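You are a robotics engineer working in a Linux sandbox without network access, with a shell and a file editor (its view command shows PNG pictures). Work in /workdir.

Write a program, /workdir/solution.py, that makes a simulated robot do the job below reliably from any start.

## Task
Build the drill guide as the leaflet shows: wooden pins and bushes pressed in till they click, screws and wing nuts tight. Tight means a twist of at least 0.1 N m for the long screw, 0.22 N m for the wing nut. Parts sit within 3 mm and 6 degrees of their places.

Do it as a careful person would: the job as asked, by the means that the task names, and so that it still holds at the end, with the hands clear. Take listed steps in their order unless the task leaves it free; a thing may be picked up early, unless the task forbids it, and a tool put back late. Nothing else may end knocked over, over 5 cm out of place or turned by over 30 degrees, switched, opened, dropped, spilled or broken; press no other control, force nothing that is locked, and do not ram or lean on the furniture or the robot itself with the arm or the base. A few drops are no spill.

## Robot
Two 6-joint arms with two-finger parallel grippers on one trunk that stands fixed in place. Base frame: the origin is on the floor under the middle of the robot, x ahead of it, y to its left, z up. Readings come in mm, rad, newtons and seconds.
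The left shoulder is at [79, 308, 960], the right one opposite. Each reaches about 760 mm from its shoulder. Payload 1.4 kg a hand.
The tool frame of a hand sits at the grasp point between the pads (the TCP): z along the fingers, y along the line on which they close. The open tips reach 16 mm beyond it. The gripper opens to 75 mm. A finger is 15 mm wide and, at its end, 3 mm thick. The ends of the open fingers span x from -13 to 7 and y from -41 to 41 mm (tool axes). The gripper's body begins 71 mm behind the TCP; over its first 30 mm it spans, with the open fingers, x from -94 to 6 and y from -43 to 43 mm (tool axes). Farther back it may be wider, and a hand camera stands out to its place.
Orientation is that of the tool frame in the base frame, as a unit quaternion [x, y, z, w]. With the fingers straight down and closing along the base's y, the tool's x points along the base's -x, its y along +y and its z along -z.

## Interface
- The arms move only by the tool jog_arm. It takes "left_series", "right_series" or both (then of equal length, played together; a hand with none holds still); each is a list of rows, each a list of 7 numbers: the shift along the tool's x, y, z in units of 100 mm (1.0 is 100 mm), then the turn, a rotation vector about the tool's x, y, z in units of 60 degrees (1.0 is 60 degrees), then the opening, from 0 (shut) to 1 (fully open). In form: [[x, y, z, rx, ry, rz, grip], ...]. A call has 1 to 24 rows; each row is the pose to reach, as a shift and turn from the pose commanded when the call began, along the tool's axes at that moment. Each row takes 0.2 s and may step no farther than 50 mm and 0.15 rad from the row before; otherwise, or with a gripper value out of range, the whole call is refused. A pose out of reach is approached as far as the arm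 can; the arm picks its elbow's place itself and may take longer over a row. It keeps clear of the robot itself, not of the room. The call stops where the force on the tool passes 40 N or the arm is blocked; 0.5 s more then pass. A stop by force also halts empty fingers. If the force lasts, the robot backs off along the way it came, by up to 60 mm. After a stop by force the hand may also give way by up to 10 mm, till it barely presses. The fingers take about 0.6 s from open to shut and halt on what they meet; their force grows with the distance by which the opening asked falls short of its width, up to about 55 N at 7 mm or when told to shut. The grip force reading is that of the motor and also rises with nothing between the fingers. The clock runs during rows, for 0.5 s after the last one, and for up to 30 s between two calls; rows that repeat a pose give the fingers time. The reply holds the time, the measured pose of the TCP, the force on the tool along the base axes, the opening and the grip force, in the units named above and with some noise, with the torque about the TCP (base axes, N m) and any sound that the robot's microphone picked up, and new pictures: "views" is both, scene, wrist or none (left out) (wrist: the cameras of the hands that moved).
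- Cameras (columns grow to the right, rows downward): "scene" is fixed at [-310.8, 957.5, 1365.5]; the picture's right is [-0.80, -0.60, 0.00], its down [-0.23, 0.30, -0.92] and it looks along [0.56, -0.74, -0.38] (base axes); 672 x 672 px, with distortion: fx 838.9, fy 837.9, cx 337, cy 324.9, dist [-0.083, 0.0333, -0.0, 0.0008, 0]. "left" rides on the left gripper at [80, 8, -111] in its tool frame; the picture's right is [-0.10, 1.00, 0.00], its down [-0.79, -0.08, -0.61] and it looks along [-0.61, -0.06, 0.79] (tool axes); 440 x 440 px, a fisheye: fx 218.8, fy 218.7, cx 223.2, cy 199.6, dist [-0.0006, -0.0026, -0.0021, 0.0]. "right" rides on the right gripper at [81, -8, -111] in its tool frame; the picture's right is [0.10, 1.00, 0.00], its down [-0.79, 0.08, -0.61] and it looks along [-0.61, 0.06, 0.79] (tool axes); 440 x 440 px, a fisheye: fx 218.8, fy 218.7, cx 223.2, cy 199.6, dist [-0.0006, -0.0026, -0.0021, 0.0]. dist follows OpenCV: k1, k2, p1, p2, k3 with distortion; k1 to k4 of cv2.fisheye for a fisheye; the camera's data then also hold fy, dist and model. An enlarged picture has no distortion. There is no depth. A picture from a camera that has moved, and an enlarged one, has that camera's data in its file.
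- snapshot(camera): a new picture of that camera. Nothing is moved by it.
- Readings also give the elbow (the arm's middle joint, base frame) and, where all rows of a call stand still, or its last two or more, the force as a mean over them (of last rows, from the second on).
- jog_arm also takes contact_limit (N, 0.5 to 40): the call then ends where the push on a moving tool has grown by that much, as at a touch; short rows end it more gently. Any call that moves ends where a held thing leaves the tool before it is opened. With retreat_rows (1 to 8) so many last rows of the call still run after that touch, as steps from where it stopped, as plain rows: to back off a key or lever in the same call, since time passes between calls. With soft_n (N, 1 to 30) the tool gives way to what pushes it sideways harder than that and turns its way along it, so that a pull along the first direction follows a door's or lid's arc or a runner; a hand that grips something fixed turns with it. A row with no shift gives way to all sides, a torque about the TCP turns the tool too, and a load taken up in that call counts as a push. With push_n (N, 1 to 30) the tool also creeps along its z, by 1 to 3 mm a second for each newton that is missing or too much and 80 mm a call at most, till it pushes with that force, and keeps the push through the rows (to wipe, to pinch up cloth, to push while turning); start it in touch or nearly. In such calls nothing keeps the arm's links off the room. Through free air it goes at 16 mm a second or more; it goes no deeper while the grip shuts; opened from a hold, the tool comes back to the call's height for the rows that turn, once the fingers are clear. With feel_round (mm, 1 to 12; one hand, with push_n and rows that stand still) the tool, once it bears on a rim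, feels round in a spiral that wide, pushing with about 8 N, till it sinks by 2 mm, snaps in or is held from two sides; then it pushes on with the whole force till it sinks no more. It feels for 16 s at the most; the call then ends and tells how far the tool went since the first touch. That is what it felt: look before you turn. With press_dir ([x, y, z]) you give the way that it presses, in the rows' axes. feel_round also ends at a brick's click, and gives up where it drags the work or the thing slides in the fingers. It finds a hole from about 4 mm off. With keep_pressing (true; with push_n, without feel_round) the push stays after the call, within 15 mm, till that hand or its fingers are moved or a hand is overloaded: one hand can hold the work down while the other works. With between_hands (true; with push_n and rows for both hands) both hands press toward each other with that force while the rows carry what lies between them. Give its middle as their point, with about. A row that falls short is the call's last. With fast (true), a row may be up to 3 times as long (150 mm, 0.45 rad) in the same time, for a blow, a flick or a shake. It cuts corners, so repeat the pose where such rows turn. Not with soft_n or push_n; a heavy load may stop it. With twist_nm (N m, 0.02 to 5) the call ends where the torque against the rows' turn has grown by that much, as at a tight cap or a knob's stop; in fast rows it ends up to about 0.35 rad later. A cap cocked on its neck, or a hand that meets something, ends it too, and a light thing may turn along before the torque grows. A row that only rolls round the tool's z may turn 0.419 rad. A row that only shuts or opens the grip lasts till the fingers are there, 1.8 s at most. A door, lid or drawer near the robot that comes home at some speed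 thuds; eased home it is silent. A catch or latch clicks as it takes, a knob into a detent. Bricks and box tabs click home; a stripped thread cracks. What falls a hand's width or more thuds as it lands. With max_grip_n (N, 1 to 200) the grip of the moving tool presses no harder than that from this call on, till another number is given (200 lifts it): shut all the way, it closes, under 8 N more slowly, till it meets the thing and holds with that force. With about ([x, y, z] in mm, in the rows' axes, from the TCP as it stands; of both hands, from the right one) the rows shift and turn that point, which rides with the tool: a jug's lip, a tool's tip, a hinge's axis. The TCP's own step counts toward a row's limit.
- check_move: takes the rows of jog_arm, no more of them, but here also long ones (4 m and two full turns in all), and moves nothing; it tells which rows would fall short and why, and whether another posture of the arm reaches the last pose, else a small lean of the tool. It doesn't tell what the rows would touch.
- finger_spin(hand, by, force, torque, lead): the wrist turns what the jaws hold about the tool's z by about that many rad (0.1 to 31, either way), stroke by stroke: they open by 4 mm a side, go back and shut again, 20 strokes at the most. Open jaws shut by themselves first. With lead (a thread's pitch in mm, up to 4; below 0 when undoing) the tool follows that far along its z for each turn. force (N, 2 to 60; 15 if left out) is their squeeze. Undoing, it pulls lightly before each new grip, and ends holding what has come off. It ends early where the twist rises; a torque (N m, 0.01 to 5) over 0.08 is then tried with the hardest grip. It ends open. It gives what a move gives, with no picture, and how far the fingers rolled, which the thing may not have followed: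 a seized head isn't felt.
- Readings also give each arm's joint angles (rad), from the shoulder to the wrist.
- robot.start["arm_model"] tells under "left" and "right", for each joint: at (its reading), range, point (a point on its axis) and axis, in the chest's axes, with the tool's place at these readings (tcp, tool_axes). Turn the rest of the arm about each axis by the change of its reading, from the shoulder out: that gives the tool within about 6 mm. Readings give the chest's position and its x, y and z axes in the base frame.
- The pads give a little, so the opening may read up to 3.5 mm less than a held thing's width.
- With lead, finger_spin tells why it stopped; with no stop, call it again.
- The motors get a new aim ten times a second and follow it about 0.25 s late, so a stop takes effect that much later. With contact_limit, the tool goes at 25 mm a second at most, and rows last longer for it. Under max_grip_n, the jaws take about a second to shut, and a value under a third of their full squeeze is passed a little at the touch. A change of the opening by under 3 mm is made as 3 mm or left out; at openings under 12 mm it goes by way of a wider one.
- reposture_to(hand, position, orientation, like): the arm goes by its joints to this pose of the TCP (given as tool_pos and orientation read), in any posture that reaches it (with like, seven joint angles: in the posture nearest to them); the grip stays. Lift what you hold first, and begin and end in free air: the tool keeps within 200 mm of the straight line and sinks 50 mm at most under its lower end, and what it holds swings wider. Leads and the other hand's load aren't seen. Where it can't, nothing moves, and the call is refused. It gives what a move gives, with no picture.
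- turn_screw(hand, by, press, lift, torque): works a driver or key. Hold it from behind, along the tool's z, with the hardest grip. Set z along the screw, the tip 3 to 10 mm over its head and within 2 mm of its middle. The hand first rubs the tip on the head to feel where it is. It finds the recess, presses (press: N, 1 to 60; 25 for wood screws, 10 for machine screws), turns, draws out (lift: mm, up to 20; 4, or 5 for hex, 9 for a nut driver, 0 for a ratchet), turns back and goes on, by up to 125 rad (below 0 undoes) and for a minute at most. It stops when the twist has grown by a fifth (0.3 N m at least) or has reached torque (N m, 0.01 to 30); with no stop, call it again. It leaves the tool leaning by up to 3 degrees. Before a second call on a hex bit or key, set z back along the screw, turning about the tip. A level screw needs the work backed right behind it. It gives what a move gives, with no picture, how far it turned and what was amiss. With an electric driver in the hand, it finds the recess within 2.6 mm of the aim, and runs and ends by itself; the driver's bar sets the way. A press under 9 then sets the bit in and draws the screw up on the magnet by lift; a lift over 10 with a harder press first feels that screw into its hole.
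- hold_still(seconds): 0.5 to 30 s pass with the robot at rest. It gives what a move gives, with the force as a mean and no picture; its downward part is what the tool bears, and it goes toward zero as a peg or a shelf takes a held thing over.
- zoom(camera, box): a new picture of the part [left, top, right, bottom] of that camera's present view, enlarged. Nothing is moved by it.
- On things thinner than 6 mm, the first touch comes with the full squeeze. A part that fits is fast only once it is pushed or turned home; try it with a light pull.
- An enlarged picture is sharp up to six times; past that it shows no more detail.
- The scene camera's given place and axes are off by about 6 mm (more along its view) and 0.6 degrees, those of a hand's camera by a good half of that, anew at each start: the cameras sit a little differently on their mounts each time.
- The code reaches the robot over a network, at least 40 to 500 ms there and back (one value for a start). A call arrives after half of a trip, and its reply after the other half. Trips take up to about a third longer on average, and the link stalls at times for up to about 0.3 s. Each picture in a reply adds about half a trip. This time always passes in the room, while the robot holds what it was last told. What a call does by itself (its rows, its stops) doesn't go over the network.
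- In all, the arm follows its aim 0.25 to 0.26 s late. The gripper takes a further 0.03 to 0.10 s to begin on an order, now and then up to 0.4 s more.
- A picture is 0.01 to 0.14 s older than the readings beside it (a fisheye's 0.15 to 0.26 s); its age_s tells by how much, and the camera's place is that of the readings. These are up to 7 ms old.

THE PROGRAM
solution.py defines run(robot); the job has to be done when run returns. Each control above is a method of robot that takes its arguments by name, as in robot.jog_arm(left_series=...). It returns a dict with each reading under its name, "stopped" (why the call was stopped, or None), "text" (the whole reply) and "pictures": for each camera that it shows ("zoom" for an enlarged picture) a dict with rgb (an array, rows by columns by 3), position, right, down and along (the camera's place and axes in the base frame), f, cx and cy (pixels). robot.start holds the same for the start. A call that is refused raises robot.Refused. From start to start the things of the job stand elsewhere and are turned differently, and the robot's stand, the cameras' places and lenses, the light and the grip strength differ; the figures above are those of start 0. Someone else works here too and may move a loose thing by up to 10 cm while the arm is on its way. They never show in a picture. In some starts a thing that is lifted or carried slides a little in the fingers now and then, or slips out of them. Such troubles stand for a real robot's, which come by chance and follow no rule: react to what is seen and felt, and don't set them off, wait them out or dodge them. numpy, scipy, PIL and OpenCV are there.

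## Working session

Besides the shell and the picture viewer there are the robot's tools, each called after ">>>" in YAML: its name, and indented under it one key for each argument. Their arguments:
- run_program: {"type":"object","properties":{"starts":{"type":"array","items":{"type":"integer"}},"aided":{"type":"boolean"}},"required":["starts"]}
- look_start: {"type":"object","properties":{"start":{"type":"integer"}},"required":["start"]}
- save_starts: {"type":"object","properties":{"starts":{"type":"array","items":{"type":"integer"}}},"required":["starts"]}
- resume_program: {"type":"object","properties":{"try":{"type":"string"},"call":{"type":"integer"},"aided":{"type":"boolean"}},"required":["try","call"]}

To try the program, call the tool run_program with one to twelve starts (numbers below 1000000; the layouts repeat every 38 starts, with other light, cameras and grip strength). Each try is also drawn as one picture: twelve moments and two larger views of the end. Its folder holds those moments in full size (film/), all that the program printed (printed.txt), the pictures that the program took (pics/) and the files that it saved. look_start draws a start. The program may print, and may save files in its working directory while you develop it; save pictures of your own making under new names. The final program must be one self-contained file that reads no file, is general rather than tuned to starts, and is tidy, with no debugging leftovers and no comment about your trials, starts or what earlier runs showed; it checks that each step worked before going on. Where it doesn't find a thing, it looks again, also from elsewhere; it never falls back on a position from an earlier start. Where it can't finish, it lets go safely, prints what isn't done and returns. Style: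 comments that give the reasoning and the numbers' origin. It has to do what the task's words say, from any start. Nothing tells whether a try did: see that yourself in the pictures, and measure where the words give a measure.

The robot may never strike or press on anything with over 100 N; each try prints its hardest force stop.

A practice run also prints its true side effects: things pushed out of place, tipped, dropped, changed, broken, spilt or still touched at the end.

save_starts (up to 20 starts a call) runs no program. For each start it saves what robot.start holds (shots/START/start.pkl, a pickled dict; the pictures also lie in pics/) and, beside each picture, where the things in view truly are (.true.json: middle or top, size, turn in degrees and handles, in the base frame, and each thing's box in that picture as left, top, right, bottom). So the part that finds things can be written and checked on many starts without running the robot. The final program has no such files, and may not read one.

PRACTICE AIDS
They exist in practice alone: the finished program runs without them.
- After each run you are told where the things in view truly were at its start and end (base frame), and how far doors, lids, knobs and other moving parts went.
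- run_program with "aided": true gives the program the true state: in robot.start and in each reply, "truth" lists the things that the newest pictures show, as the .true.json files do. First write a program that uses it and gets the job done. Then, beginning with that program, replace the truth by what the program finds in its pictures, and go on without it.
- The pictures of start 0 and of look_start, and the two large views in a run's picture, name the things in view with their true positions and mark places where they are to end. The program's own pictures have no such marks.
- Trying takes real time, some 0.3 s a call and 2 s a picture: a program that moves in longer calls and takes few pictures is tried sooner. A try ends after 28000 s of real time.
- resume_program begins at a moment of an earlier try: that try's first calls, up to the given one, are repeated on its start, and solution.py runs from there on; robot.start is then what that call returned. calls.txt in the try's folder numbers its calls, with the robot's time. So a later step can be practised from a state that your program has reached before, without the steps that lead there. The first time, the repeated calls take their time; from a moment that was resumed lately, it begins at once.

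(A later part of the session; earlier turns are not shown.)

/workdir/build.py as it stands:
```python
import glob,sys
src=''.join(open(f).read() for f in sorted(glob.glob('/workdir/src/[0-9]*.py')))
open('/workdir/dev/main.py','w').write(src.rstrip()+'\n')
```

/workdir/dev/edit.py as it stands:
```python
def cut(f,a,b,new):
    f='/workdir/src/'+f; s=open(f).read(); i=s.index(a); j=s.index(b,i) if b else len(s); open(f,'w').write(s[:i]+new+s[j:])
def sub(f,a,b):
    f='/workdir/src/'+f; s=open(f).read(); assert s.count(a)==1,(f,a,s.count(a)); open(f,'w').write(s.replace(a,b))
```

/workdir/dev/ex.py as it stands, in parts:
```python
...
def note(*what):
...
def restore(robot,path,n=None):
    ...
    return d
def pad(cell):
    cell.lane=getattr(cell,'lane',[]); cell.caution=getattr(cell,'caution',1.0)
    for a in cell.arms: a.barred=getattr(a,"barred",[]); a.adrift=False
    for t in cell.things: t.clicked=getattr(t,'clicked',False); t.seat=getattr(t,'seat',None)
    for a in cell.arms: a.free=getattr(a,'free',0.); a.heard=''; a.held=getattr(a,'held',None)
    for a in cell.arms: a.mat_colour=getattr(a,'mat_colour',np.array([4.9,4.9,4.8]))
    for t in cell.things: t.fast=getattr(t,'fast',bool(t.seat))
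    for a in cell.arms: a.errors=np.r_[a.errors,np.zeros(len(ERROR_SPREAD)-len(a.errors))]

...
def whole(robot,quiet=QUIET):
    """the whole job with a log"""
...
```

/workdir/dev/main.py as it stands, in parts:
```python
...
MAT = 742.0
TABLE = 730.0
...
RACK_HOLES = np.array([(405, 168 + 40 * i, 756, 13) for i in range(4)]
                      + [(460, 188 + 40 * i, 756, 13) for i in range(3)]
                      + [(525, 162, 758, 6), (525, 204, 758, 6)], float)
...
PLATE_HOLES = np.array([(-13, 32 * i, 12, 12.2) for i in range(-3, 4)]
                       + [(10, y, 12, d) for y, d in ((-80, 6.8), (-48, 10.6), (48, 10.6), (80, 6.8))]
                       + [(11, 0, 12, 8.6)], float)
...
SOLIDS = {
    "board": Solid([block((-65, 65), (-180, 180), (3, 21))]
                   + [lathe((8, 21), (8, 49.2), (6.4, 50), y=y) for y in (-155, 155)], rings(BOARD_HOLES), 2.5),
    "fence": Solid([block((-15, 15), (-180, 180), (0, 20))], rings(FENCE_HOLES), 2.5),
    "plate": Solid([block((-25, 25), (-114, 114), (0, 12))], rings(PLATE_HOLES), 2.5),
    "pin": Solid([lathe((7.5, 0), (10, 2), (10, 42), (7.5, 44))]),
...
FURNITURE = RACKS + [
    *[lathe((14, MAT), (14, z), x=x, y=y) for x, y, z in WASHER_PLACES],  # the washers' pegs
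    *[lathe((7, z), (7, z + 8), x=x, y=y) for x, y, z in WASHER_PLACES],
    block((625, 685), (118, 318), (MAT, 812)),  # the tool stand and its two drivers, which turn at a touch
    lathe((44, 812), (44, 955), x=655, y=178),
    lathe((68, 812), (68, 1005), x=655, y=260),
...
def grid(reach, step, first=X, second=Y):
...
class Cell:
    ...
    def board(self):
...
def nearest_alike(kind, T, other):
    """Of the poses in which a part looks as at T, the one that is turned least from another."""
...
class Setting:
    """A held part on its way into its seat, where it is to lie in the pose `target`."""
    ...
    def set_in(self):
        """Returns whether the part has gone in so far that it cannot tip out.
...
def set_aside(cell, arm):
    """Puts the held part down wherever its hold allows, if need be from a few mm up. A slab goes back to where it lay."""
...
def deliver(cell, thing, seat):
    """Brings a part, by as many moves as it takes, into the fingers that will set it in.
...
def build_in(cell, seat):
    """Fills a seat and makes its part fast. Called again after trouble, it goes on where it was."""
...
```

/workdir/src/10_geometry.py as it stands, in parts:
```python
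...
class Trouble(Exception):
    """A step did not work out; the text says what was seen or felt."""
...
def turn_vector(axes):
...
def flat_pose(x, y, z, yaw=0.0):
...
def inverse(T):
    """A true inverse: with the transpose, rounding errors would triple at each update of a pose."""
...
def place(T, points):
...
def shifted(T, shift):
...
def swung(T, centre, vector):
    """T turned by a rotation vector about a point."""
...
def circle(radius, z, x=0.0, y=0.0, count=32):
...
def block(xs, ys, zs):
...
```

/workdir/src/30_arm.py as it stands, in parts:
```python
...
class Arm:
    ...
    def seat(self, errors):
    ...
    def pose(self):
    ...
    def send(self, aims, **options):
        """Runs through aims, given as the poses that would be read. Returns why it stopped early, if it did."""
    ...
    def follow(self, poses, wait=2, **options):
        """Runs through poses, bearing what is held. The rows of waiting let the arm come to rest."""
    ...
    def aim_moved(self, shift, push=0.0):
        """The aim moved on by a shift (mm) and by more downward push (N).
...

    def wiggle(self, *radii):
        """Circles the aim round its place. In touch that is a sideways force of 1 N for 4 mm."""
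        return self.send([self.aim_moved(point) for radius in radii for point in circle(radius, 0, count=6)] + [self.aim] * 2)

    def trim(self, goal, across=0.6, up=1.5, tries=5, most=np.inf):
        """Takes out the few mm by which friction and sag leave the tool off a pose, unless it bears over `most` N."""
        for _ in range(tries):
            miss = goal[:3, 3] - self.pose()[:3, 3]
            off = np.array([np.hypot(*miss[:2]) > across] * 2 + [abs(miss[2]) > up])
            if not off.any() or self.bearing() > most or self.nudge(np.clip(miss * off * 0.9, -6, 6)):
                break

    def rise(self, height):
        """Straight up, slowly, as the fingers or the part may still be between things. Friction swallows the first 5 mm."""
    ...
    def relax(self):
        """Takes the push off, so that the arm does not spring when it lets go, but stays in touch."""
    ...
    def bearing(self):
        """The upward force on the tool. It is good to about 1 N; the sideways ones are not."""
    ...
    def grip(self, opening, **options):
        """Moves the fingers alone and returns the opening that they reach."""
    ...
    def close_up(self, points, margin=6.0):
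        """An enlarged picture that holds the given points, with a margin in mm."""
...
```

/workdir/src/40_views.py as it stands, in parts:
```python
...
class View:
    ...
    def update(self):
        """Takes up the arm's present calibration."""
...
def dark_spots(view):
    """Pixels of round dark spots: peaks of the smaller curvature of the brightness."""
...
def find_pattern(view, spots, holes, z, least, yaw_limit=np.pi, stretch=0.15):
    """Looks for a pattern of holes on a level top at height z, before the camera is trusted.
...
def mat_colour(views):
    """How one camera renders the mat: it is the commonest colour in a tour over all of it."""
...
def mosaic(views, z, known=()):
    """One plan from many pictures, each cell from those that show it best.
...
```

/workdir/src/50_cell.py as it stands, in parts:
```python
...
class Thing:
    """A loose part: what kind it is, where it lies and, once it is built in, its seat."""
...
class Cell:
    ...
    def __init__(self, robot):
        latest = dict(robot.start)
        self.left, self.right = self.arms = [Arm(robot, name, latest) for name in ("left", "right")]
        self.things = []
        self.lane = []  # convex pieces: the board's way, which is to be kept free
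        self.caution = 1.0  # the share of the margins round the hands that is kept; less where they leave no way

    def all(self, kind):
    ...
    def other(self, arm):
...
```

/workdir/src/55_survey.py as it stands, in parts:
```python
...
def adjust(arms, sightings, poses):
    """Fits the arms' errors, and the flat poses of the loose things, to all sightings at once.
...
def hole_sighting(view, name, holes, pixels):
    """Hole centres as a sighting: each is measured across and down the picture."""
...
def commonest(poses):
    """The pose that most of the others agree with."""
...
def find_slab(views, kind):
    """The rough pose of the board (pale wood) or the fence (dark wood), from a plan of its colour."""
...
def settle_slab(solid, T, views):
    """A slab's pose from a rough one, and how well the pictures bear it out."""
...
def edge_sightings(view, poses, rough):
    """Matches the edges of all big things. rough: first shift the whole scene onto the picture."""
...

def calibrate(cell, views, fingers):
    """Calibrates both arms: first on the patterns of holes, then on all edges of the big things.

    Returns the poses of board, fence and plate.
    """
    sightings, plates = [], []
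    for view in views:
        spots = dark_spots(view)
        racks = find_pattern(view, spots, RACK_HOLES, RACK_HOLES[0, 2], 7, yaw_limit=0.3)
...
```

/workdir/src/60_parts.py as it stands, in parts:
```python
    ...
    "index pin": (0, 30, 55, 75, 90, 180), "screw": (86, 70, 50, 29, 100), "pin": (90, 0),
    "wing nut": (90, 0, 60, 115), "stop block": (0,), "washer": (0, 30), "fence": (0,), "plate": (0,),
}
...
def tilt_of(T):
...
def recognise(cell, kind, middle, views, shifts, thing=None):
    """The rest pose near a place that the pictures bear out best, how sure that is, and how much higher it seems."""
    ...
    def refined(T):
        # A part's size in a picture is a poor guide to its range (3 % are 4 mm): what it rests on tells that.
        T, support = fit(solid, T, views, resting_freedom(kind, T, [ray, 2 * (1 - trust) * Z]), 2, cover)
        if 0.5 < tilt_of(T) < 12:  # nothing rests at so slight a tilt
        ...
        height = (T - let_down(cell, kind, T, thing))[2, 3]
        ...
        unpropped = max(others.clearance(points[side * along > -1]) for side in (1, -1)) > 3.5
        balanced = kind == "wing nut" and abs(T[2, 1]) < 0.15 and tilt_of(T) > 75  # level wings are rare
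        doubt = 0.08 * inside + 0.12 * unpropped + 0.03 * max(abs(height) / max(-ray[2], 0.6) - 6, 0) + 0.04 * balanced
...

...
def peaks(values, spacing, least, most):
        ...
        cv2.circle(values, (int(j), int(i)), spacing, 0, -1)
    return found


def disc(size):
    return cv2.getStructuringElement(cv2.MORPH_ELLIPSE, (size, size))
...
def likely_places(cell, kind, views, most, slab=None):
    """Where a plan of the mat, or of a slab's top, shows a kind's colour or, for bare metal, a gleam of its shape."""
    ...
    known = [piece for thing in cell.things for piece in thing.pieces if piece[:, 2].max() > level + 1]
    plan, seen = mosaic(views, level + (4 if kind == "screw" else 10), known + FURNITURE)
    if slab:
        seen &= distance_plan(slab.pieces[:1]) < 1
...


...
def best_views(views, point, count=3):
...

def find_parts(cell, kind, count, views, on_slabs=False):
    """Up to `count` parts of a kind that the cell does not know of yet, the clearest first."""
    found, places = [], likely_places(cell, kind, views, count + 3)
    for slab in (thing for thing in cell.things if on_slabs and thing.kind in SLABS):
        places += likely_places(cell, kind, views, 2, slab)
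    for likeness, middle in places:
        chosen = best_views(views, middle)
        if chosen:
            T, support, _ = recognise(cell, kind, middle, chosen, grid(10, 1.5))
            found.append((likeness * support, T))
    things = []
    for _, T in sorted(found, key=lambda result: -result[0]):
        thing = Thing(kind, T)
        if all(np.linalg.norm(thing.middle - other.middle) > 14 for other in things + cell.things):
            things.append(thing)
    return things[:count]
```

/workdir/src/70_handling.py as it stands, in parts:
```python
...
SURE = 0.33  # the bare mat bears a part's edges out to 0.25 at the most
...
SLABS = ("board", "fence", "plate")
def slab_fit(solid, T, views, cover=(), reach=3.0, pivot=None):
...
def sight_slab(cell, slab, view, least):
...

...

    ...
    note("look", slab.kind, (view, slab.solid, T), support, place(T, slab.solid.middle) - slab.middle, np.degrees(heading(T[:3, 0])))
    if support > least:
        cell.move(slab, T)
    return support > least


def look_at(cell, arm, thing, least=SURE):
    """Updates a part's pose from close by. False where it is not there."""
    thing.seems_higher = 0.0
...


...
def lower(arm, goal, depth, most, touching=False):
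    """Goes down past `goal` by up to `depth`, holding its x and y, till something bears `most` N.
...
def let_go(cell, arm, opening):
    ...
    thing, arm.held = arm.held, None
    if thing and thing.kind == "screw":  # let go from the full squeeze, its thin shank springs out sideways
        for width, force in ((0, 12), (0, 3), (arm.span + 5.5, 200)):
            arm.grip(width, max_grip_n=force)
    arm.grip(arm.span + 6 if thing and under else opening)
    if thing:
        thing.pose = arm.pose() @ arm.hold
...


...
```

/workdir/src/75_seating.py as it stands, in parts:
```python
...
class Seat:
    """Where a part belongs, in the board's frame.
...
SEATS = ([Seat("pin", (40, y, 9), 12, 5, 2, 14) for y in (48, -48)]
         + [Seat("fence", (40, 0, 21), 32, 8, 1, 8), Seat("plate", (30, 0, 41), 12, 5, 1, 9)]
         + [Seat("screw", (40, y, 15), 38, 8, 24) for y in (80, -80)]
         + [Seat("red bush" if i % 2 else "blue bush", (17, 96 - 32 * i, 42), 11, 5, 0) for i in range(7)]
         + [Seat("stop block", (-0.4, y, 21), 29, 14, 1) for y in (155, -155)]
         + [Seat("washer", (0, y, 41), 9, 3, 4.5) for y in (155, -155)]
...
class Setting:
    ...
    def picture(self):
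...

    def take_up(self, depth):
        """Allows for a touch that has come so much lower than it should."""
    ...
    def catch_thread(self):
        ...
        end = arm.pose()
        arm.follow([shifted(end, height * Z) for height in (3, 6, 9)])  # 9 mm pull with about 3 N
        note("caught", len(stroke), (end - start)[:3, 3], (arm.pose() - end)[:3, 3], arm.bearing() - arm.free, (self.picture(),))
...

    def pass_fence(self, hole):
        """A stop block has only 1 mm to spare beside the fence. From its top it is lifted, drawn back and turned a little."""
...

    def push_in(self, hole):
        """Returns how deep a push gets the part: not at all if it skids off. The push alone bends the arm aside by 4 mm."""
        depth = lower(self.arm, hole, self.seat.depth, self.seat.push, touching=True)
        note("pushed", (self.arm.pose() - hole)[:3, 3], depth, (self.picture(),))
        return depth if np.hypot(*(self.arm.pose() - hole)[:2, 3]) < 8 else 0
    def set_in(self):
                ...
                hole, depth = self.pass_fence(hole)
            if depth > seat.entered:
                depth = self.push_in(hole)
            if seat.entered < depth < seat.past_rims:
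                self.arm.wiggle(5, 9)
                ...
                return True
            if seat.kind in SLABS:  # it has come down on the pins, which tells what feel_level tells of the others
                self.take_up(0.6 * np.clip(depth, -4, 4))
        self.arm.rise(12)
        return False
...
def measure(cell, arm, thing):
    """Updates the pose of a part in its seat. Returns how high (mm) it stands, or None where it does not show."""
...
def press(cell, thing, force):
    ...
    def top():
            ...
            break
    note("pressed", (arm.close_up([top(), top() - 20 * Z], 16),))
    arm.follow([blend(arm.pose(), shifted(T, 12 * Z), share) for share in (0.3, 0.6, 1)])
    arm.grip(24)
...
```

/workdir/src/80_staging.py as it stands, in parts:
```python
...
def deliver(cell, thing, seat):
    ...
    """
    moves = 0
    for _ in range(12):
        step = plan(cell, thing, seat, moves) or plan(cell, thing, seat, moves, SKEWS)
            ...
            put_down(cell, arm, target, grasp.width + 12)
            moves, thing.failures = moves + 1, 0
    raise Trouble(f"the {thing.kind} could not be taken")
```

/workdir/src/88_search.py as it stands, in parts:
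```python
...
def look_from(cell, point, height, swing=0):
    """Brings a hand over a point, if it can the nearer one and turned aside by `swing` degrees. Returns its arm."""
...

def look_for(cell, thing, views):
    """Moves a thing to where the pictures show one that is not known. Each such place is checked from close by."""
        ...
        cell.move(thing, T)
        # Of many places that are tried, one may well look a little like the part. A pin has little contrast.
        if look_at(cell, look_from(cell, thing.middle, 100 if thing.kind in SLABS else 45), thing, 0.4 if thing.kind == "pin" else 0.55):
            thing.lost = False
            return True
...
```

```bash
cd /workdir && cat > /tmp/e1.py <<'E'
import sys; sys.path.insert(0,'/workdir/dev')
from edit import *
# 1: rocking a slab down its pins
cut('30_arm.py','    def wiggle(self','    def trim(','''    def wiggle(self, *radii, swing=0.0):
        """Circles the aim round its place, and turns it to and fro (rad). In touch, 4 mm are a sideways force of 1 N."""
        aims = [self.aim_moved(point) for radius in radii for point in circle(radius, 0, count=6)]
        yaws = np.linspace(0.5, 1, len(aims)) * swing * np.sin(np.arange(1, len(aims) + 1) * 2 * np.pi / 4.5)
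        return self.send([swung(aim, aim[:3, 3], yaw * Z) for aim, yaw in zip(aims, yaws)] + [self.aim] * 2)

''')
sub('75_seating.py','''    def push_in(self, hole):''','''    def rock_down(self, hole):
        """A slab has to meet two pins at once, and these may lean: it is rocked on their chamfers, ever harder."""
        for harder in np.arange(1, 4) * min(1 + len(self.tried), 5):
            self.arm.wiggle(5, 7, 9, swing=0.06)
            depth = lower(self.arm, hole, self.seat.depth, self.touch + harder, touching=True)
            note("rocked", harder, depth, (self.arm.pose() - hole)[:3, 3], np.degrees(turn_vector(self.arm.pose() @ inverse(hole))))
            if depth > self.seat.caught:
                break
        return depth

    def push_in(self, hole):''')
sub('75_seating.py','''            if depth > seat.entered:
                depth = self.push_in(hole)
''','''            if seat.kind in SLABS and depth < seat.caught:
                # It has come down on the pins, which tells what feel_level tells of the others.
                self.take_up(0.6 * np.clip(depth, -4, 4))
                depth = self.rock_down(hole)
            if depth > seat.entered:
                depth = self.push_in(hole)
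''')
sub('75_seating.py','''            if seat.kind in SLABS:  # it has come down on the pins, which tells what feel_level tells of the others
                self.take_up(0.6 * np.clip(depth, -4, 4))
''','''            if seat.kind in SLABS:
                self.arm.relax()
''')
sub('75_seating.py','Seat("fence", (40, 0, 21), 32, 8, 1, 8), Seat("plate", (30, 0, 41), 12, 5, 1, 9)','Seat("fence", (40, 0, 21), 32, 11, 1, 8), Seat("plate", (30, 0, 41), 12, 8, 1, 9)')
sub('75_seating.py',', depth, (self.picture(),))',', depth)')
sub('75_seating.py','''    note("pressed", (arm.close_up([top(), top() - 20 * Z], 16),))
''','')
# 5: the pull on a nut
cut('75_seating.py','        arm.follow([shifted(end, height * Z) for height in (3, 6, 9)])','    def pass_fence','''        # 9 mm pull with about 3 N. Friction may hold a free nut back at first, but not all the way to 14 mm.
        for heights, most in (((3, 6, 9), 2.3), ((12, 14), 4.5)):
            arm.follow([shifted(end, height * Z) for height in heights])
            note("caught", len(stroke), (end - start)[:3, 3], (arm.pose() - end)[:3, 3], arm.bearing() - arm.free)
            if arm.pose()[2, 3] < end[2, 3] + most:
                arm.follow([end])
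                return True
        arm.follow([shifted(T, 9 * Z) for T in stroke[::-1]])
        return False

''')
# 2: wing nuts
sub('60_parts.py','"wing nut": (90, 0, 60, 115)','"wing nut": (90, 0, 120)')
sub('60_parts.py','and tilt_of(T) > 75  # level wings are rare','and 75 < tilt_of(T) < 105  # on its hub, it rolls')
sub('70_handling.py','''    if thing and thing.kind == "screw":  # let go from the full squeeze, its thin shank springs out sideways
        for width, force in ((0, 12), (0, 3), (arm.span + 5.5, 200)):
            arm.grip(width, max_grip_n=force)
    arm.grip(arm.span + 6 if thing and under else opening)
''','''    if thing and (under or thing.kind == "screw"):  # let go from the full squeeze, these spring out sideways
        for width, force in ((0, 12), (0, 3), (arm.span + 5.5, 200)):
            arm.grip(width, max_grip_n=force)
    if not (thing and under):
        arm.grip(opening)
''')
sub('80_staging.py','''    moves = 0
    for _ in range(12):''','''    moves, misses = 0, 0
    for _ in range(12):''')
sub('80_staging.py','''            moves, thing.failures = moves + 1, 0
''','''            moves, misses, thing.failures = moves + 1, 0, 0
        else:  # if it seems to lie now this way and now that, another grasp brings another view
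            misses += 1
            thing.failures = max(thing.failures, misses // 3) + (misses == 12)
''')
# 3: looking for what is missing
sub('70_handling.py','''    """Updates a part's pose from close by. False where it is not there."""''','''    """Updates a part's pose from close by. Returns how sure that is: 0 where it is not there."""''')
sub('70_handling.py','def look_at(cell, arm, thing, least=SURE):','def look_at(cell, arm, thing):')
sub('70_handling.py','''        return found
    if thing.seat:
        return measure(cell, arm, thing) is not None
''','''        return float(found)
    if thing.seat:
        return float(measure(cell, arm, thing) is not None)
''')
sub('70_handling.py','''    if support > least:
        thing.pose, thing.seems_higher = nearest_alike(thing.kind, T, thing.pose), higher
    return support > least
''','''    if support < SURE:
        return 0.0
    thing.pose, thing.seems_higher = nearest_alike(thing.kind, T, thing.pose), higher
    return support
''')
sub('88_search.py','''def look_for(cell, thing, views):''','''def is_there(cell, thing):
    """Looks at a guessed place from close by. Of many places one may look a little like the part, but not from two sides."""
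    enough = 0.4 if thing.kind == "pin" else 0.46  # a pin has little contrast
    sure = look_at(cell, look_from(cell, thing.middle, 100 if thing.kind in SLABS else 45), thing)
    if enough - 0.1 < sure < enough + 0.1:
        sure = (sure + look_at(cell, look_from(cell, thing.middle, 45, 50 if len(cell.searched) % 2 else -50), thing)) / 2
    return sure > enough


def look_for(cell, thing, views):''')
sub('88_search.py','''        # Of many places that are tried, one may well look a little like the part. A pin has little contrast.
        if look_at(cell, look_from(cell, thing.middle, 100 if thing.kind in SLABS else 45), thing, 0.4 if thing.kind == "pin" else 0.55):
''','''        cell.searched.append((thing.kind, thing.middle))
        if is_there(cell, thing):
''')
sub('50_cell.py','''        self.lane = []  #''','''        self.searched = []  # the kinds that were missing, each with a place where one was then looked for
        self.lane = []  #''')
cut('60_parts.py','def find_parts(',None,'''def find_parts(cell, kind, count, views, on_slabs=False):
    """Up to `count` parts of a kind that the cell does not know of yet: first the clearest, last where it has searched."""
    searched = np.reshape([point for other, point in cell.searched if other == kind], (-1, 3))
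    found, places = [], likely_places(cell, kind, views, count + 3 + min(len(searched), 8))
    for slab in (thing for thing in cell.things if on_slabs and thing.kind in SLABS):
        places += likely_places(cell, kind, views, 2, slab)
    for likeness, middle in places:
        chosen = best_views(views, middle)
        if chosen:
            T, support, _ = recognise(cell, kind, middle, chosen, grid(10, 1.5))
            thing = Thing(kind, T)
            found.append((likeness * support * 0.6 ** (np.linalg.norm(searched - thing.middle, axis=1) < 15).sum(), thing))
            note("candidate", kind, thing.middle, round(tilt_of(T)), likeness, support)
    things = []
    for _, thing in sorted(found, key=lambda result: -result[0]):
        if all(np.linalg.norm(thing.middle - other.middle) > 14 for other in things + cell.things):
            things.append(thing)
    return things[:count]


''')
# 4: the red tray
sub('60_parts.py','''    plan, seen = mosaic(views, level + (4 if kind == "screw" else 10), known + FURNITURE)
''','''    tray = block((560, 660), (343, 457), (TABLE, 754))  # it is as red as a bush, so it gets a wide berth
    plan, seen = mosaic(views, level + (4 if kind == "screw" else 10), known + FURNITURE + [tray])
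''')
# 6: the calibration
cut('55_survey.py','def calibrate(',None,'''def refine(cell, views, fingers, sightings, poses):
    """Calibrates both arms, first on sightings of holes, then on all edges of the big things.

    poses is filled in for board, fence and plate. Returns how well the pictures bear out the worst of them.
    """
    adjust(cell.arms, sightings + fingers, poses)
    for view in views:
        view.update()
    for arm in cell.arms:
        arm.mat_colour = mat_colour([view for view in views if view.arm is arm])
    for kind in ("board", "fence"):
        T = find_slab(views, kind)
        if T is not None:
            poses[kind] = settle_slab(SOLIDS[kind], T, views)[0]
    for rough in (True, True, False, False):
        adjust(cell.arms, [sighting for view in views for sighting in edge_sightings(view, poses, rough)] + fingers, poses)
        for view in views:
            view.update()
    note("calibrated", cell.left.errors[:3], cell.right.errors[:3], [slab_fit(SOLIDS[k], T, views)[1].round(2) for k, T in poses.items()])
    return min(slab_fit(SOLIDS[kind], poses[kind], views)[1] if kind in poses else 0 for kind in SLABS)


def calibrate(cell, views, fingers):
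    """Calibrates both arms. Returns the poses of board, fence and plate."""
    sightings, plates = [], []
    for view in views:
        spots = dark_spots(view)
        racks = find_pattern(view, spots, RACK_HOLES, RACK_HOLES[0, 2], 7, yaw_limit=0.3)
        plate = find_pattern(view, spots, PLATE_HOLES, MAT + 12, 9)
        if racks and np.linalg.norm(place(racks[0], RACK_HOLES[5, :3]) - RACK_HOLES[5, :3]) < 60:
            sightings.append(hole_sighting(view, "bench", *racks[1:]))
        if plate:
            sightings.append(hole_sighting(view, "plate", *plate[1:]))
            plates.append(plate[0])
    rough, results = [arm.errors for arm in cell.arms], []
    # A row of holes may be matched one hole off. If the outcome is poor, what an arm saw only from afar is left out.
    glimpses = [(cell.right, "bench"), (cell.left, "plate")]
    for doubted in ([], glimpses[:1], glimpses[1:], glimpses):
        cell.left.errors, cell.right.errors = rough
        poses = {"plate": commonest(plates)} if plates else {}
        support = refine(cell, views, fingers, [each for each in sightings if (each[0].arm, each[1]) not in doubted], poses)
        apart = (abs(cell.left.errors - cell.right.errors)[:2] > (35, 15)).any()  # more than the joints' errors explain
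        results.append((support - 0.1 * apart, poses, cell.left.errors, cell.right.errors))
        if results[-1][0] > 0.52:
            break
    support, poses, cell.left.errors, cell.right.errors = max(results, key=lambda result: result[0])
    if support < 0.4:
        raise Trouble("the pictures do not agree on where board, fence and plate lie")
    for view in views:
        view.update()
    return poses


''')
E
python /tmp/e1.py && sed -i 's/^def pad(cell):/def pad(cell):\n    cell.searched=getattr(cell,"searched",[])/; s/QUIET=(/QUIET=("candidate","rocked",/' dev/ex.py && python build.py && cat > solution.py <<'E'
import sys; sys.path.insert(0,'/workdir/dev')
from ex import *
def run(robot):
    cell,r,d=restore(robot,'/workdir/runs/082_start24/s1.pk'); STATE.update(quiet=('lower','in hand','work','look','plan'),lean=True)
    for t in cell.things:
        if t.seat: t.seat=SEATS[0] if t.seat.local[1,3]>0 else SEATS[1]
    try: build_in(cell,SEATS[2])
    except Trouble as e: note('TROUBLE',e)
E
grep -n "look_at(" src/* | cut -c1-140; python -c "
import sys; sys.path.insert(0,'dev'); import ex"
```

```text
src/70_handling.py:34:def look_at(cell, arm, thing):
src/70_handling.py:116:    if not look_at(cell, arm, thing):
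src/80_staging.py:107:            if not look_at(cell, grasp.arm, thing):
src/85_board.py:63:    if not look_at(cell, arm, board):
src/85_board.py:77:    if not look_at(cell, arm, board):
src/88_search.py:68:    sure = look_at(cell, look_from(cell, thing.middle, 100 if thing.kind in SLABS else 45), thing)
src/88_search.py:70:        sure = (sure + look_at(cell, look_from(cell, thing.middle, 45, 50 if len(cell.searched) % 2 else -50), thing)) /
```

```bash
cd /workdir && python - <<'E'
import sys; sys.path.insert(0,'/workdir/dev')
from edit import *
sub('80_staging.py','thing.failures = max(thing.failures, misses // 3) + (misses == 12)','thing.failures += misses % 3 == 0')
E
python build.py
```

```text
(no output)
```

>>> resume_program:
  try: "082_start24"
  call: 283

```text
start 24: the program ran to its end; ended at 617 s after 36 calls; force stops 1, the hardest at 52 N; side effects: none; picture: runs/083_start24/film.png
truly, at the start (base frame, mm): guide fence middle [405.0, -112.0, 752.0], turned -90.0 degrees; bush plate middle [331.0, -1.0, 748.0], turned 90.0 degrees; stop block middle [498.0, -495.0, 752.0], turned 103.0 degrees; wide washer middle [425.0, -362.0, 753.0], turned -90.0 degrees; stop block middle [402.0, -532.0, 752.0], turned 74.0 degrees; wide washer middle [425.0, -422.0, 753.0], turned -90.0 degrees; index pin middle [431.0, 283.0, 762.0], turned -51.0 degrees; blue drill bush middle [536.0, 283.0, 752.0], turned -74.0 degrees; red drill bush middle [543.0, 129.0, 752.0], turned 61.0 degrees; blue drill bush middle [306.0, 289.0, 752.0], turned 67.0 degrees; red drill bush middle [314.0, 235.0, 752.0], turned -134.0 degrees; blue drill bush middle [319.0, 145.0, 752.0], turned 101.0 degrees; red drill bush middle [422.0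, 375.0, 740.0], turned -127.0 degrees; blue drill bush middle [515.0, 188.0, 752.0], turned 116.0 degrees; locating pin middle [475.0, 288.0, 764.0], turned -90.0 degrees; long screw middle [552.0, 165.0, 746.0], turned 59.0 degrees
truly, at the end (base frame, mm): guide fence middle [542.0, -111.0, 773.0], turned -90.0 degrees; bush plate middle [331.0, -1.0, 748.0], turned 90.0 degrees; stop block middle [498.0, -495.0, 752.0], turned 103.0 degrees; wide washer middle [425.0, -362.0, 753.0], turned -90.0 degrees; stop block middle [402.0, -532.0, 752.0], turned 74.0 degrees; wide washer middle [425.0, -422.0, 753.0], turned -90.0 degrees; index pin middle [431.0, 283.0, 762.0], turned -51.0 degrees; blue drill bush middle [536.0, 283.0, 752.0], turned -74.0 degrees; red drill bush middle [543.0, 129.0, 752.0], turned 61.0 degrees; blue drill bush middle [306.0, 289.0, 752.0], turned 67.0 degrees; red drill bush middle [314.0, 235.0, 752.0], turned -134.0 degrees; blue drill bush middle [319.0, 145.0, 752.0], turned 100.0 degrees; red drill bush middle [422.0, 375.0, 740.0], turned -127.0 degrees; blue drill bush middle [515.0, 188.0, 752.0], turned 116.0 degrees; locating pin middle [542.0, -159.0, 772.0], turned -98.0 degrees; long screw middle [552.0, 165.0, 746.0], turned 59.0 degrees
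[289] floor -2.95 3.37
[296] grip 29.20 30 [-2.  -1.4 -0.4] [0.5 0.3 0.3]
[307] hop [-1.7 -0.2 -0.8] -0.34 [0. 0. 0.] [ 0.5  0.2 -0. ]
[311] rocked 2 0.98 [ 2.8  0.8 -2.7] [-0.1 -0.6 -0.1]
[314] rocked 4 33.52 [  2.1   1.8 -34.3] [0.5 0.6 0.4]
[314] pushed [  2.1   1.8 -34.3] 33.52
[319] seek 0.73 [ 0.6 -1.2  1.1] -0.58 #4
[319] high fence 0.84 [ 0.5 -0.3  0.3] #6
```

```bash
cd /workdir && cat > solution.py <<'E'
import sys; sys.path.insert(0,'/workdir/dev')
from ex import *
def run(robot):
    cell,r,d=restore(robot,'/workdir/runs/082_start24/s1.pk'); STATE.update(quiet=('lower','in hand','work','look','plan'),lean=True)
    for t in cell.things:
        if t.seat: t.seat=SEATS[0] if t.seat.local[1,3]>0 else SEATS[1]
    seat=SEATS[2]; thing=cell.all('fence')[0]; arm,target=deliver(cell,thing,seat); local=inverse(cell.board.pose)@target; t0=time.time()
    for dx,dy,yaw in ((0,0,0),(0,0,1.5),(0,0,-1.5),(2.5,0,0),(0,-2.5,0),(-2,2,1)):
        if time.time()-t0>240: break
        note('CASE',dx,dy,yaw)
        s=Setting(cell,arm,seat,cell.board.pose@local@flat_pose(dx,dy,0,np.radians(yaw)))
        note('RESULT',s.set_in(),len(s.tried))
        arm.relax(); arm.rise(42)
    set_aside(cell,arm)
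E
```

```text
(no output)
```

>>> resume_program:
  try: "082_start24"
  call: 283

```text
start 24: the program ran to its end; ended at 862 s after 159 calls; force stops 0; side effects: none; picture: runs/084_start24/film.png
truly, at the start (base frame, mm): guide fence middle [405.0, -112.0, 752.0], turned -90.0 degrees; bush plate middle [331.0, -1.0, 748.0], turned 90.0 degrees; stop block middle [498.0, -495.0, 752.0], turned 103.0 degrees; wide washer middle [425.0, -362.0, 753.0], turned -90.0 degrees; stop block middle [402.0, -532.0, 752.0], turned 74.0 degrees; wide washer middle [425.0, -422.0, 753.0], turned -90.0 degrees; index pin middle [431.0, 283.0, 762.0], turned -51.0 degrees; blue drill bush middle [536.0, 283.0, 752.0], turned -74.0 degrees; red drill bush middle [543.0, 129.0, 752.0], turned 61.0 degrees; blue drill bush middle [306.0, 289.0, 752.0], turned 67.0 degrees; red drill bush middle [314.0, 235.0, 752.0], turned -134.0 degrees; blue drill bush middle [319.0, 145.0, 752.0], turned 101.0 degrees; red drill bush middle [422.0, 375.0, 740.0], turned -127.0 degrees; blue drill bush middle [515.0, 188.0, 752.0], turned 116.0 degrees; locating pin middle [475.0, 288.0, 764.0], turned -90.0 degrees; long screw middle [552.0, 165.0, 746.0], turned 59.0 degrees
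truly, at the end (base frame, mm): guide fence middle [404.0, -112.0, 752.0], turned -90.0 degrees; bush plate middle [331.0, -1.0, 748.0], turned 90.0 degrees; stop block middle [498.0, -495.0, 752.0], turned 103.0 degrees; wide washer middle [425.0, -362.0, 753.0], turned -90.0 degrees; stop block middle [402.0, -532.0, 752.0], turned 74.0 degrees; wide washer middle [425.0, -422.0, 753.0], turned -90.0 degrees; index pin middle [431.0, 283.0, 762.0], turned -51.0 degrees; blue drill bush middle [536.0, 283.0, 752.0], turned -74.0 degrees; red drill bush middle [543.0, 129.0, 752.0], turned 61.0 degrees; blue drill bush middle [306.0, 289.0, 752.0], turned 67.0 degrees; red drill bush middle [314.0, 235.0, 752.0], turned -134.0 degrees; blue drill bush middle [319.0, 145.0, 752.0], turned 100.0 degrees; red drill bush middle [422.0, 375.0, 740.0], turned -127.0 degrees; blue drill bush middle [515.0, 188.0, 752.0], turned 116.0 degrees; locating pin middle [542.0, -160.0, 772.0], turned -100.0 degrees; long screw middle [552.0, 165.0, 746.0], turned 59.0 degrees
[292] grip 29.60 30 [0.1 1.1 0.4] [ 0.3 -0.1  0.4]
[293] CASE 0 0 0
[301] hop [ 0.2  0.1 -0.5] -0.55 [0. 0. 0.] [ 0.5  0.2 -0. ]
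[309] rocked 2 32.42 [  0.9  -0.1 -33.2] [ 0.2 -0.4 -0.1]
[309] pushed [  0.9  -0.1 -33.2] 32.42
[309] RESULT True 1
[311] CASE 0 0 1.50
[321] hop [ 0.1  0.3 -0.4] -0.65 [0. 0. 0.] [ 0.5  0.2 -0. ]
[324] rocked 2 0.79 [ 1.  -0.3 -2.3] [ 0.2 -1.  -0.3]
[327] rocked 4 0.62 [ 0.9 -0.5 -3.2] [ 0.1 -0.4 -0.3]
[328] rocked 6 1.06 [ 1.3 -0.5 -3.6] [ 0.2 -0.3 -0.7]
[340] hop [ 0.4 -0.9 -1.1] -0.20 [ 0.  -1.2  0. ] [ 0.5  0.3 -0. ]
[343] rocked 3 1.32 [ 0.3 -0.4 -3.1] [-0.1 -0.5 -0.4]
[345] rocked 6 0.97 [ 0.6 -0.3 -3.7] [-0.1 -0.1 -0.6]
[347] rocked 9 1.95 [-0.7 -0.7 -5.4] [-0.2 -0.1 -0.5]
[357] hop [-0.9 -1.9 -0.5] -0.54 [-0.4 -2.  -0. ] [ 0.8  0.5 -0. ]
[360] rocked 4 0.11 [-2.5 -0.3 -2.3] [-0.1  0.6 -0.4]
[364] rocked 8 0.61 [-1.8  0.  -4.2] [-0.4  0.9 -0.5]
[366] rocked 12 1.16 [-2.6 -1.5 -5.7] [-0.3  0.9 -0.3]
[376] hop [-0.4  1.8 -1.2] -0.30 [0.  2.4 0. ] [0.5 0.6 0. ]
[380] rocked 5 1.35 [ 2.7 -0.7 -4.1] [ 0.2 -0.4 -0. ]
[382] rocked 10 1.87 [ 1.  -1.  -5.4] [ 0.2 -0.3 -0.3]
[386] rocked 15 2.41 [ 0.3 -0.3 -7.5] [ 0.1  0.3 -0. ]
[398] hop [ 0.6 -1.6 -1.4] 0.37 [ 0.4 -2.4  0. ] [0.2 0.2 0. ]
[401] rocked 5 1.98 [ 2.   2.  -4.5] [ 0.5 -0.4 -0.3]
[404] rocked 10 7.02 [  0.6  -0.1 -11.2] [ 0.1  0.4 -0.4]
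[406] rocked 15 9.01 [ -0.6  -1.  -14.1] [-0.3  0.3 -0.5]
[406] pushed [ -0.6  -1.  -14.1] 9.01
[407] pushed [ -0.2  -1.3 -13.9] 9.29
[418] hop [0.9 1.7 0.4] -1.37 [0.8 2.8 0. ] [0.4 0.7 0. ]
[423] rocked 5 -0.93 [-0.8  0.8 -2. ] [ 0.3 -0.3 -0.2]
[426] rocked 10 0.43 [-1.5  0.5 -3.9] [ 0.3 -0.3 -0.1]
[429] rocked 15 0.58 [-1.3  1.3 -5.4] [ 0.4  0.1 -0.2]
[431] RESULT False 6
```

```bash
cd /workdir; ls -la --time-style=full-iso runs/083_start24 runs/084_start24 | awk '{print $7,$9}' | grep -E "n000|log.txt|film.png|calls" | cut -c1-8,19-
```

```text
00:00:00 calls.txt
00:00:00 film.png
07:25:00 log.txt
07:22:55 n000.jpg
00:00:00 calls.txt
00:00:00 film.png
07:40:07 log.txt
07:25:30 n000.jpg
```

```bash
cd /workdir && python - <<'E'
import sys; sys.path.insert(0,'/workdir/dev')
from edit import *
sub('30_arm.py','2 * np.pi / 4.5)','2 * np.pi / 5)')
sub('75_seating.py','swing=0.06','swing=0.09')
sub('75_seating.py','''        for harder in np.arange(1, 4) * min(1 + len(self.tried), 5):''','''        for harder in np.arange(1, 4) * min(1 + len(self.tried), 4):''')
sub('75_seating.py','''            if seat.kind in SLABS:
                self.arm.relax()
''','''            if seat.kind in SLABS:  # of every four landings, two are turned by a degree, one to each side
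                self.arm.relax()
                self.local = self.local @ flat_pose(0, 0, 0, np.radians((1, 0, 1, -2)[len(self.tried) % 4]))
''')
E
python build.py && cat > solution.py <<'E'
import sys,time; sys.path.insert(0,'/workdir/dev')
import ex,main
def run(robot):
    t0=time.time(); plain=ex.note
    def note(*what):
        try: plain(*what)
        except Exception as e: print('note failed',what[:1],repr(e))
        if time.time()-t0>4800 and what[0]!='END': raise ex.Enough
    main.note=note
    main.tighten_screw=main.tighten_nut=lambda cell,thing:True
    try: ex.whole(robot)
    except ex.Enough: print('CAP')
E
(OMP_NUM_THREADS=1 timeout 100 python dev/dry.py b 0 2>&1 | tail -5); python -m pyflakes dev/main.py 2>&1 | head; ls runs/083_start24/pics | head -3; ls runs/083_start24/pics | wc -l; ls runs/082_start22
```

```text
    pull -155.0 [-89.  -5.   0.] r 15 slack 0.49 -> [ 480. -116.] -8
    pull 155.0 [-41.   3.   0.] l 15 slack 0.46 -> [ 460. -115.] 0
  board [ 460. -115.] excess -2 2s
  board [ 460. -115.] excess -2 2s
  OK 2s
python3.13: No module named pyflakes
326_zoom.json
326_zoom.png
328_right.json
10
calls.txt
film.png
log.txt
n000.jpg
n001.jpg
n002.jpg
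n003.jpg
n004.jpg
n005.jpg
n006.jpg
n007.jpg
n008.jpg
n009.jpg
n010.jpg
n011.jpg
n012.jpg
n013.jpg
n014.jpg
n015.jpg
n016.jpg
n017.jpg
n018.jpg
n019.jpg
n020.jpg
n021.jpg
n022.jpg
n023.jpg
n024.jpg
n025.jpg
n026.jpg
n027.jpg
n028.jpg
n029.jpg
n030.jpg
n031.jpg
n032.jpg
n033.jpg
n034.jpg
n035.jpg
n036.jpg
n037.jpg
n038.jpg
n039.jpg
n040.jpg
n041.jpg
n042.jpg
n043.jpg
n044.jpg
n045.jpg
n046.jpg
n047.jpg
n048.jpg
n049.jpg
n050.jpg
n051.jpg
n052.jpg
n053.jpg
n054.jpg
n055.jpg
n056.jpg
n057.jpg
n058.jpg
n059.jpg
n060.jpg
n061.jpg
n062.jpg
n063.jpg
n064.jpg
n065.jpg
n066.jpg
n067.jpg
n068.jpg
n069.jpg
n070.jpg
n071.jpg
n072.jpg
n073.jpg
n074.jpg
n075.jpg
n076.jpg
n077.jpg
n078.jpg
n079.jpg
n080.jpg
n081.jpg
n082.jpg
n083.jpg
n084.jpg
n085.jpg
n086.jpg
n087.jpg
n088.jpg
n089.jpg
n090.jpg
n091.jpg
n092.jpg
n093.jpg
n094.jpg
n095.jpg
n096.jpg
n097.jpg
n098.jpg
n099.jpg
n100.jpg
n101.jpg
n102.jpg
n103.jpg
n104.jpg
n105.jpg
n106.jpg
n107.jpg
n108.jpg
n109.jpg
n110.jpg
n111.jpg
n112.jpg
n113.jpg
n114.jpg
n115.jpg
n116.jpg
n117.jpg
n118.jpg
n119.jpg
n120.jpg
n121.jpg
n122.jpg
n123.jpg
n124.jpg
n125.jpg
n126.jpg
n127.jpg
n128.jpg
n129.jpg
n130.jpg
n131.jpg
n132.jpg
n133.jpg
n134.jpg
n135.jpg
n136.jpg
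n137.jpg
n138.jpg
n139.jpg
n140.jpg
n141.jpg
n142.jpg
n143.jpg
n144.jpg
n145.jpg
n146.jpg
n147.jpg
n148.jpg
n149.jpg
n150.jpg
n151.jpg
n152.jpg
n153.jpg
n154.jpg
n155.jpg
n156.jpg
n157.jpg
n158.jpg
n159.jpg
n160.jpg
n161.jpg
n162.jpg
n163.jpg
n164.jpg
n165.jpg
n166.jpg
n167.jpg
n168.jpg
n169.jpg
n170.jpg
n171.jpg
n172.jpg
n173.jpg
n174.jpg
n175.jpg
n176.jpg
n177.jpg
n178.jpg
n179.jpg
n180.jpg
n181.jpg
n182.jpg
n183.jpg
n184.jpg
n185.jpg
n186.jpg
n187.jpg
n188.jpg
n189.jpg
n190.jpg
n191.jpg
n192.jpg
n193.jpg
n194.jpg
n195.jpg
n196.jpg
n197.jpg
n198.jpg
n199.jpg
n200.jpg
n201.jpg
n202.jpg
n203.jpg
n204.jpg
n205.jpg
n206.jpg
n207.jpg
n208.jpg
n209.jpg
n210.jpg
n211.jpg
n212.jpg
n213.jpg
n214.jpg
n215.jpg
n216.jpg
n217.jpg
n218.jpg
n219.jpg
n220.jpg
n221.jpg
n222.jpg
n223.jpg
n224.jpg
n225.jpg
n226.jpg
n227.jpg
printed.txt
s-1.pk
s0.pk
s1.pk
s2.pk
s3.pk
s4.pk
solution.py
```

```bash
cd /workdir && cat > solution.py <<'E'
import sys,time,traceback; sys.path.insert(0,'/workdir/dev')
import ex,main
def run(robot):
    t0=time.time(); plain=ex.note
    def note(*what):
        try: plain(*what)
        except Exception as e: print('note failed',what[:1],repr(e))
        if what[0]=='TROUBLE' and isinstance(what[1],(ValueError,IndexError)):
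            plain('BUG',traceback.format_exc()[-900:])
            if time.time()-t0<500: raise ex.Enough
        if time.time()-t0>4800 and what[0]!='END': raise ex.Enough
    main.note=note
    main.tighten_screw=main.tighten_nut=lambda cell,thing:True
    try: ex.whole(robot)
    except ex.Enough: print('CAP')
E
rm -rf /tmp/src_bak_085; cp -r src /tmp/src_bak_085; df -h /workdir | tail -1
```

```text
/dev/vda        252G  4.6G   77G   6% /
```

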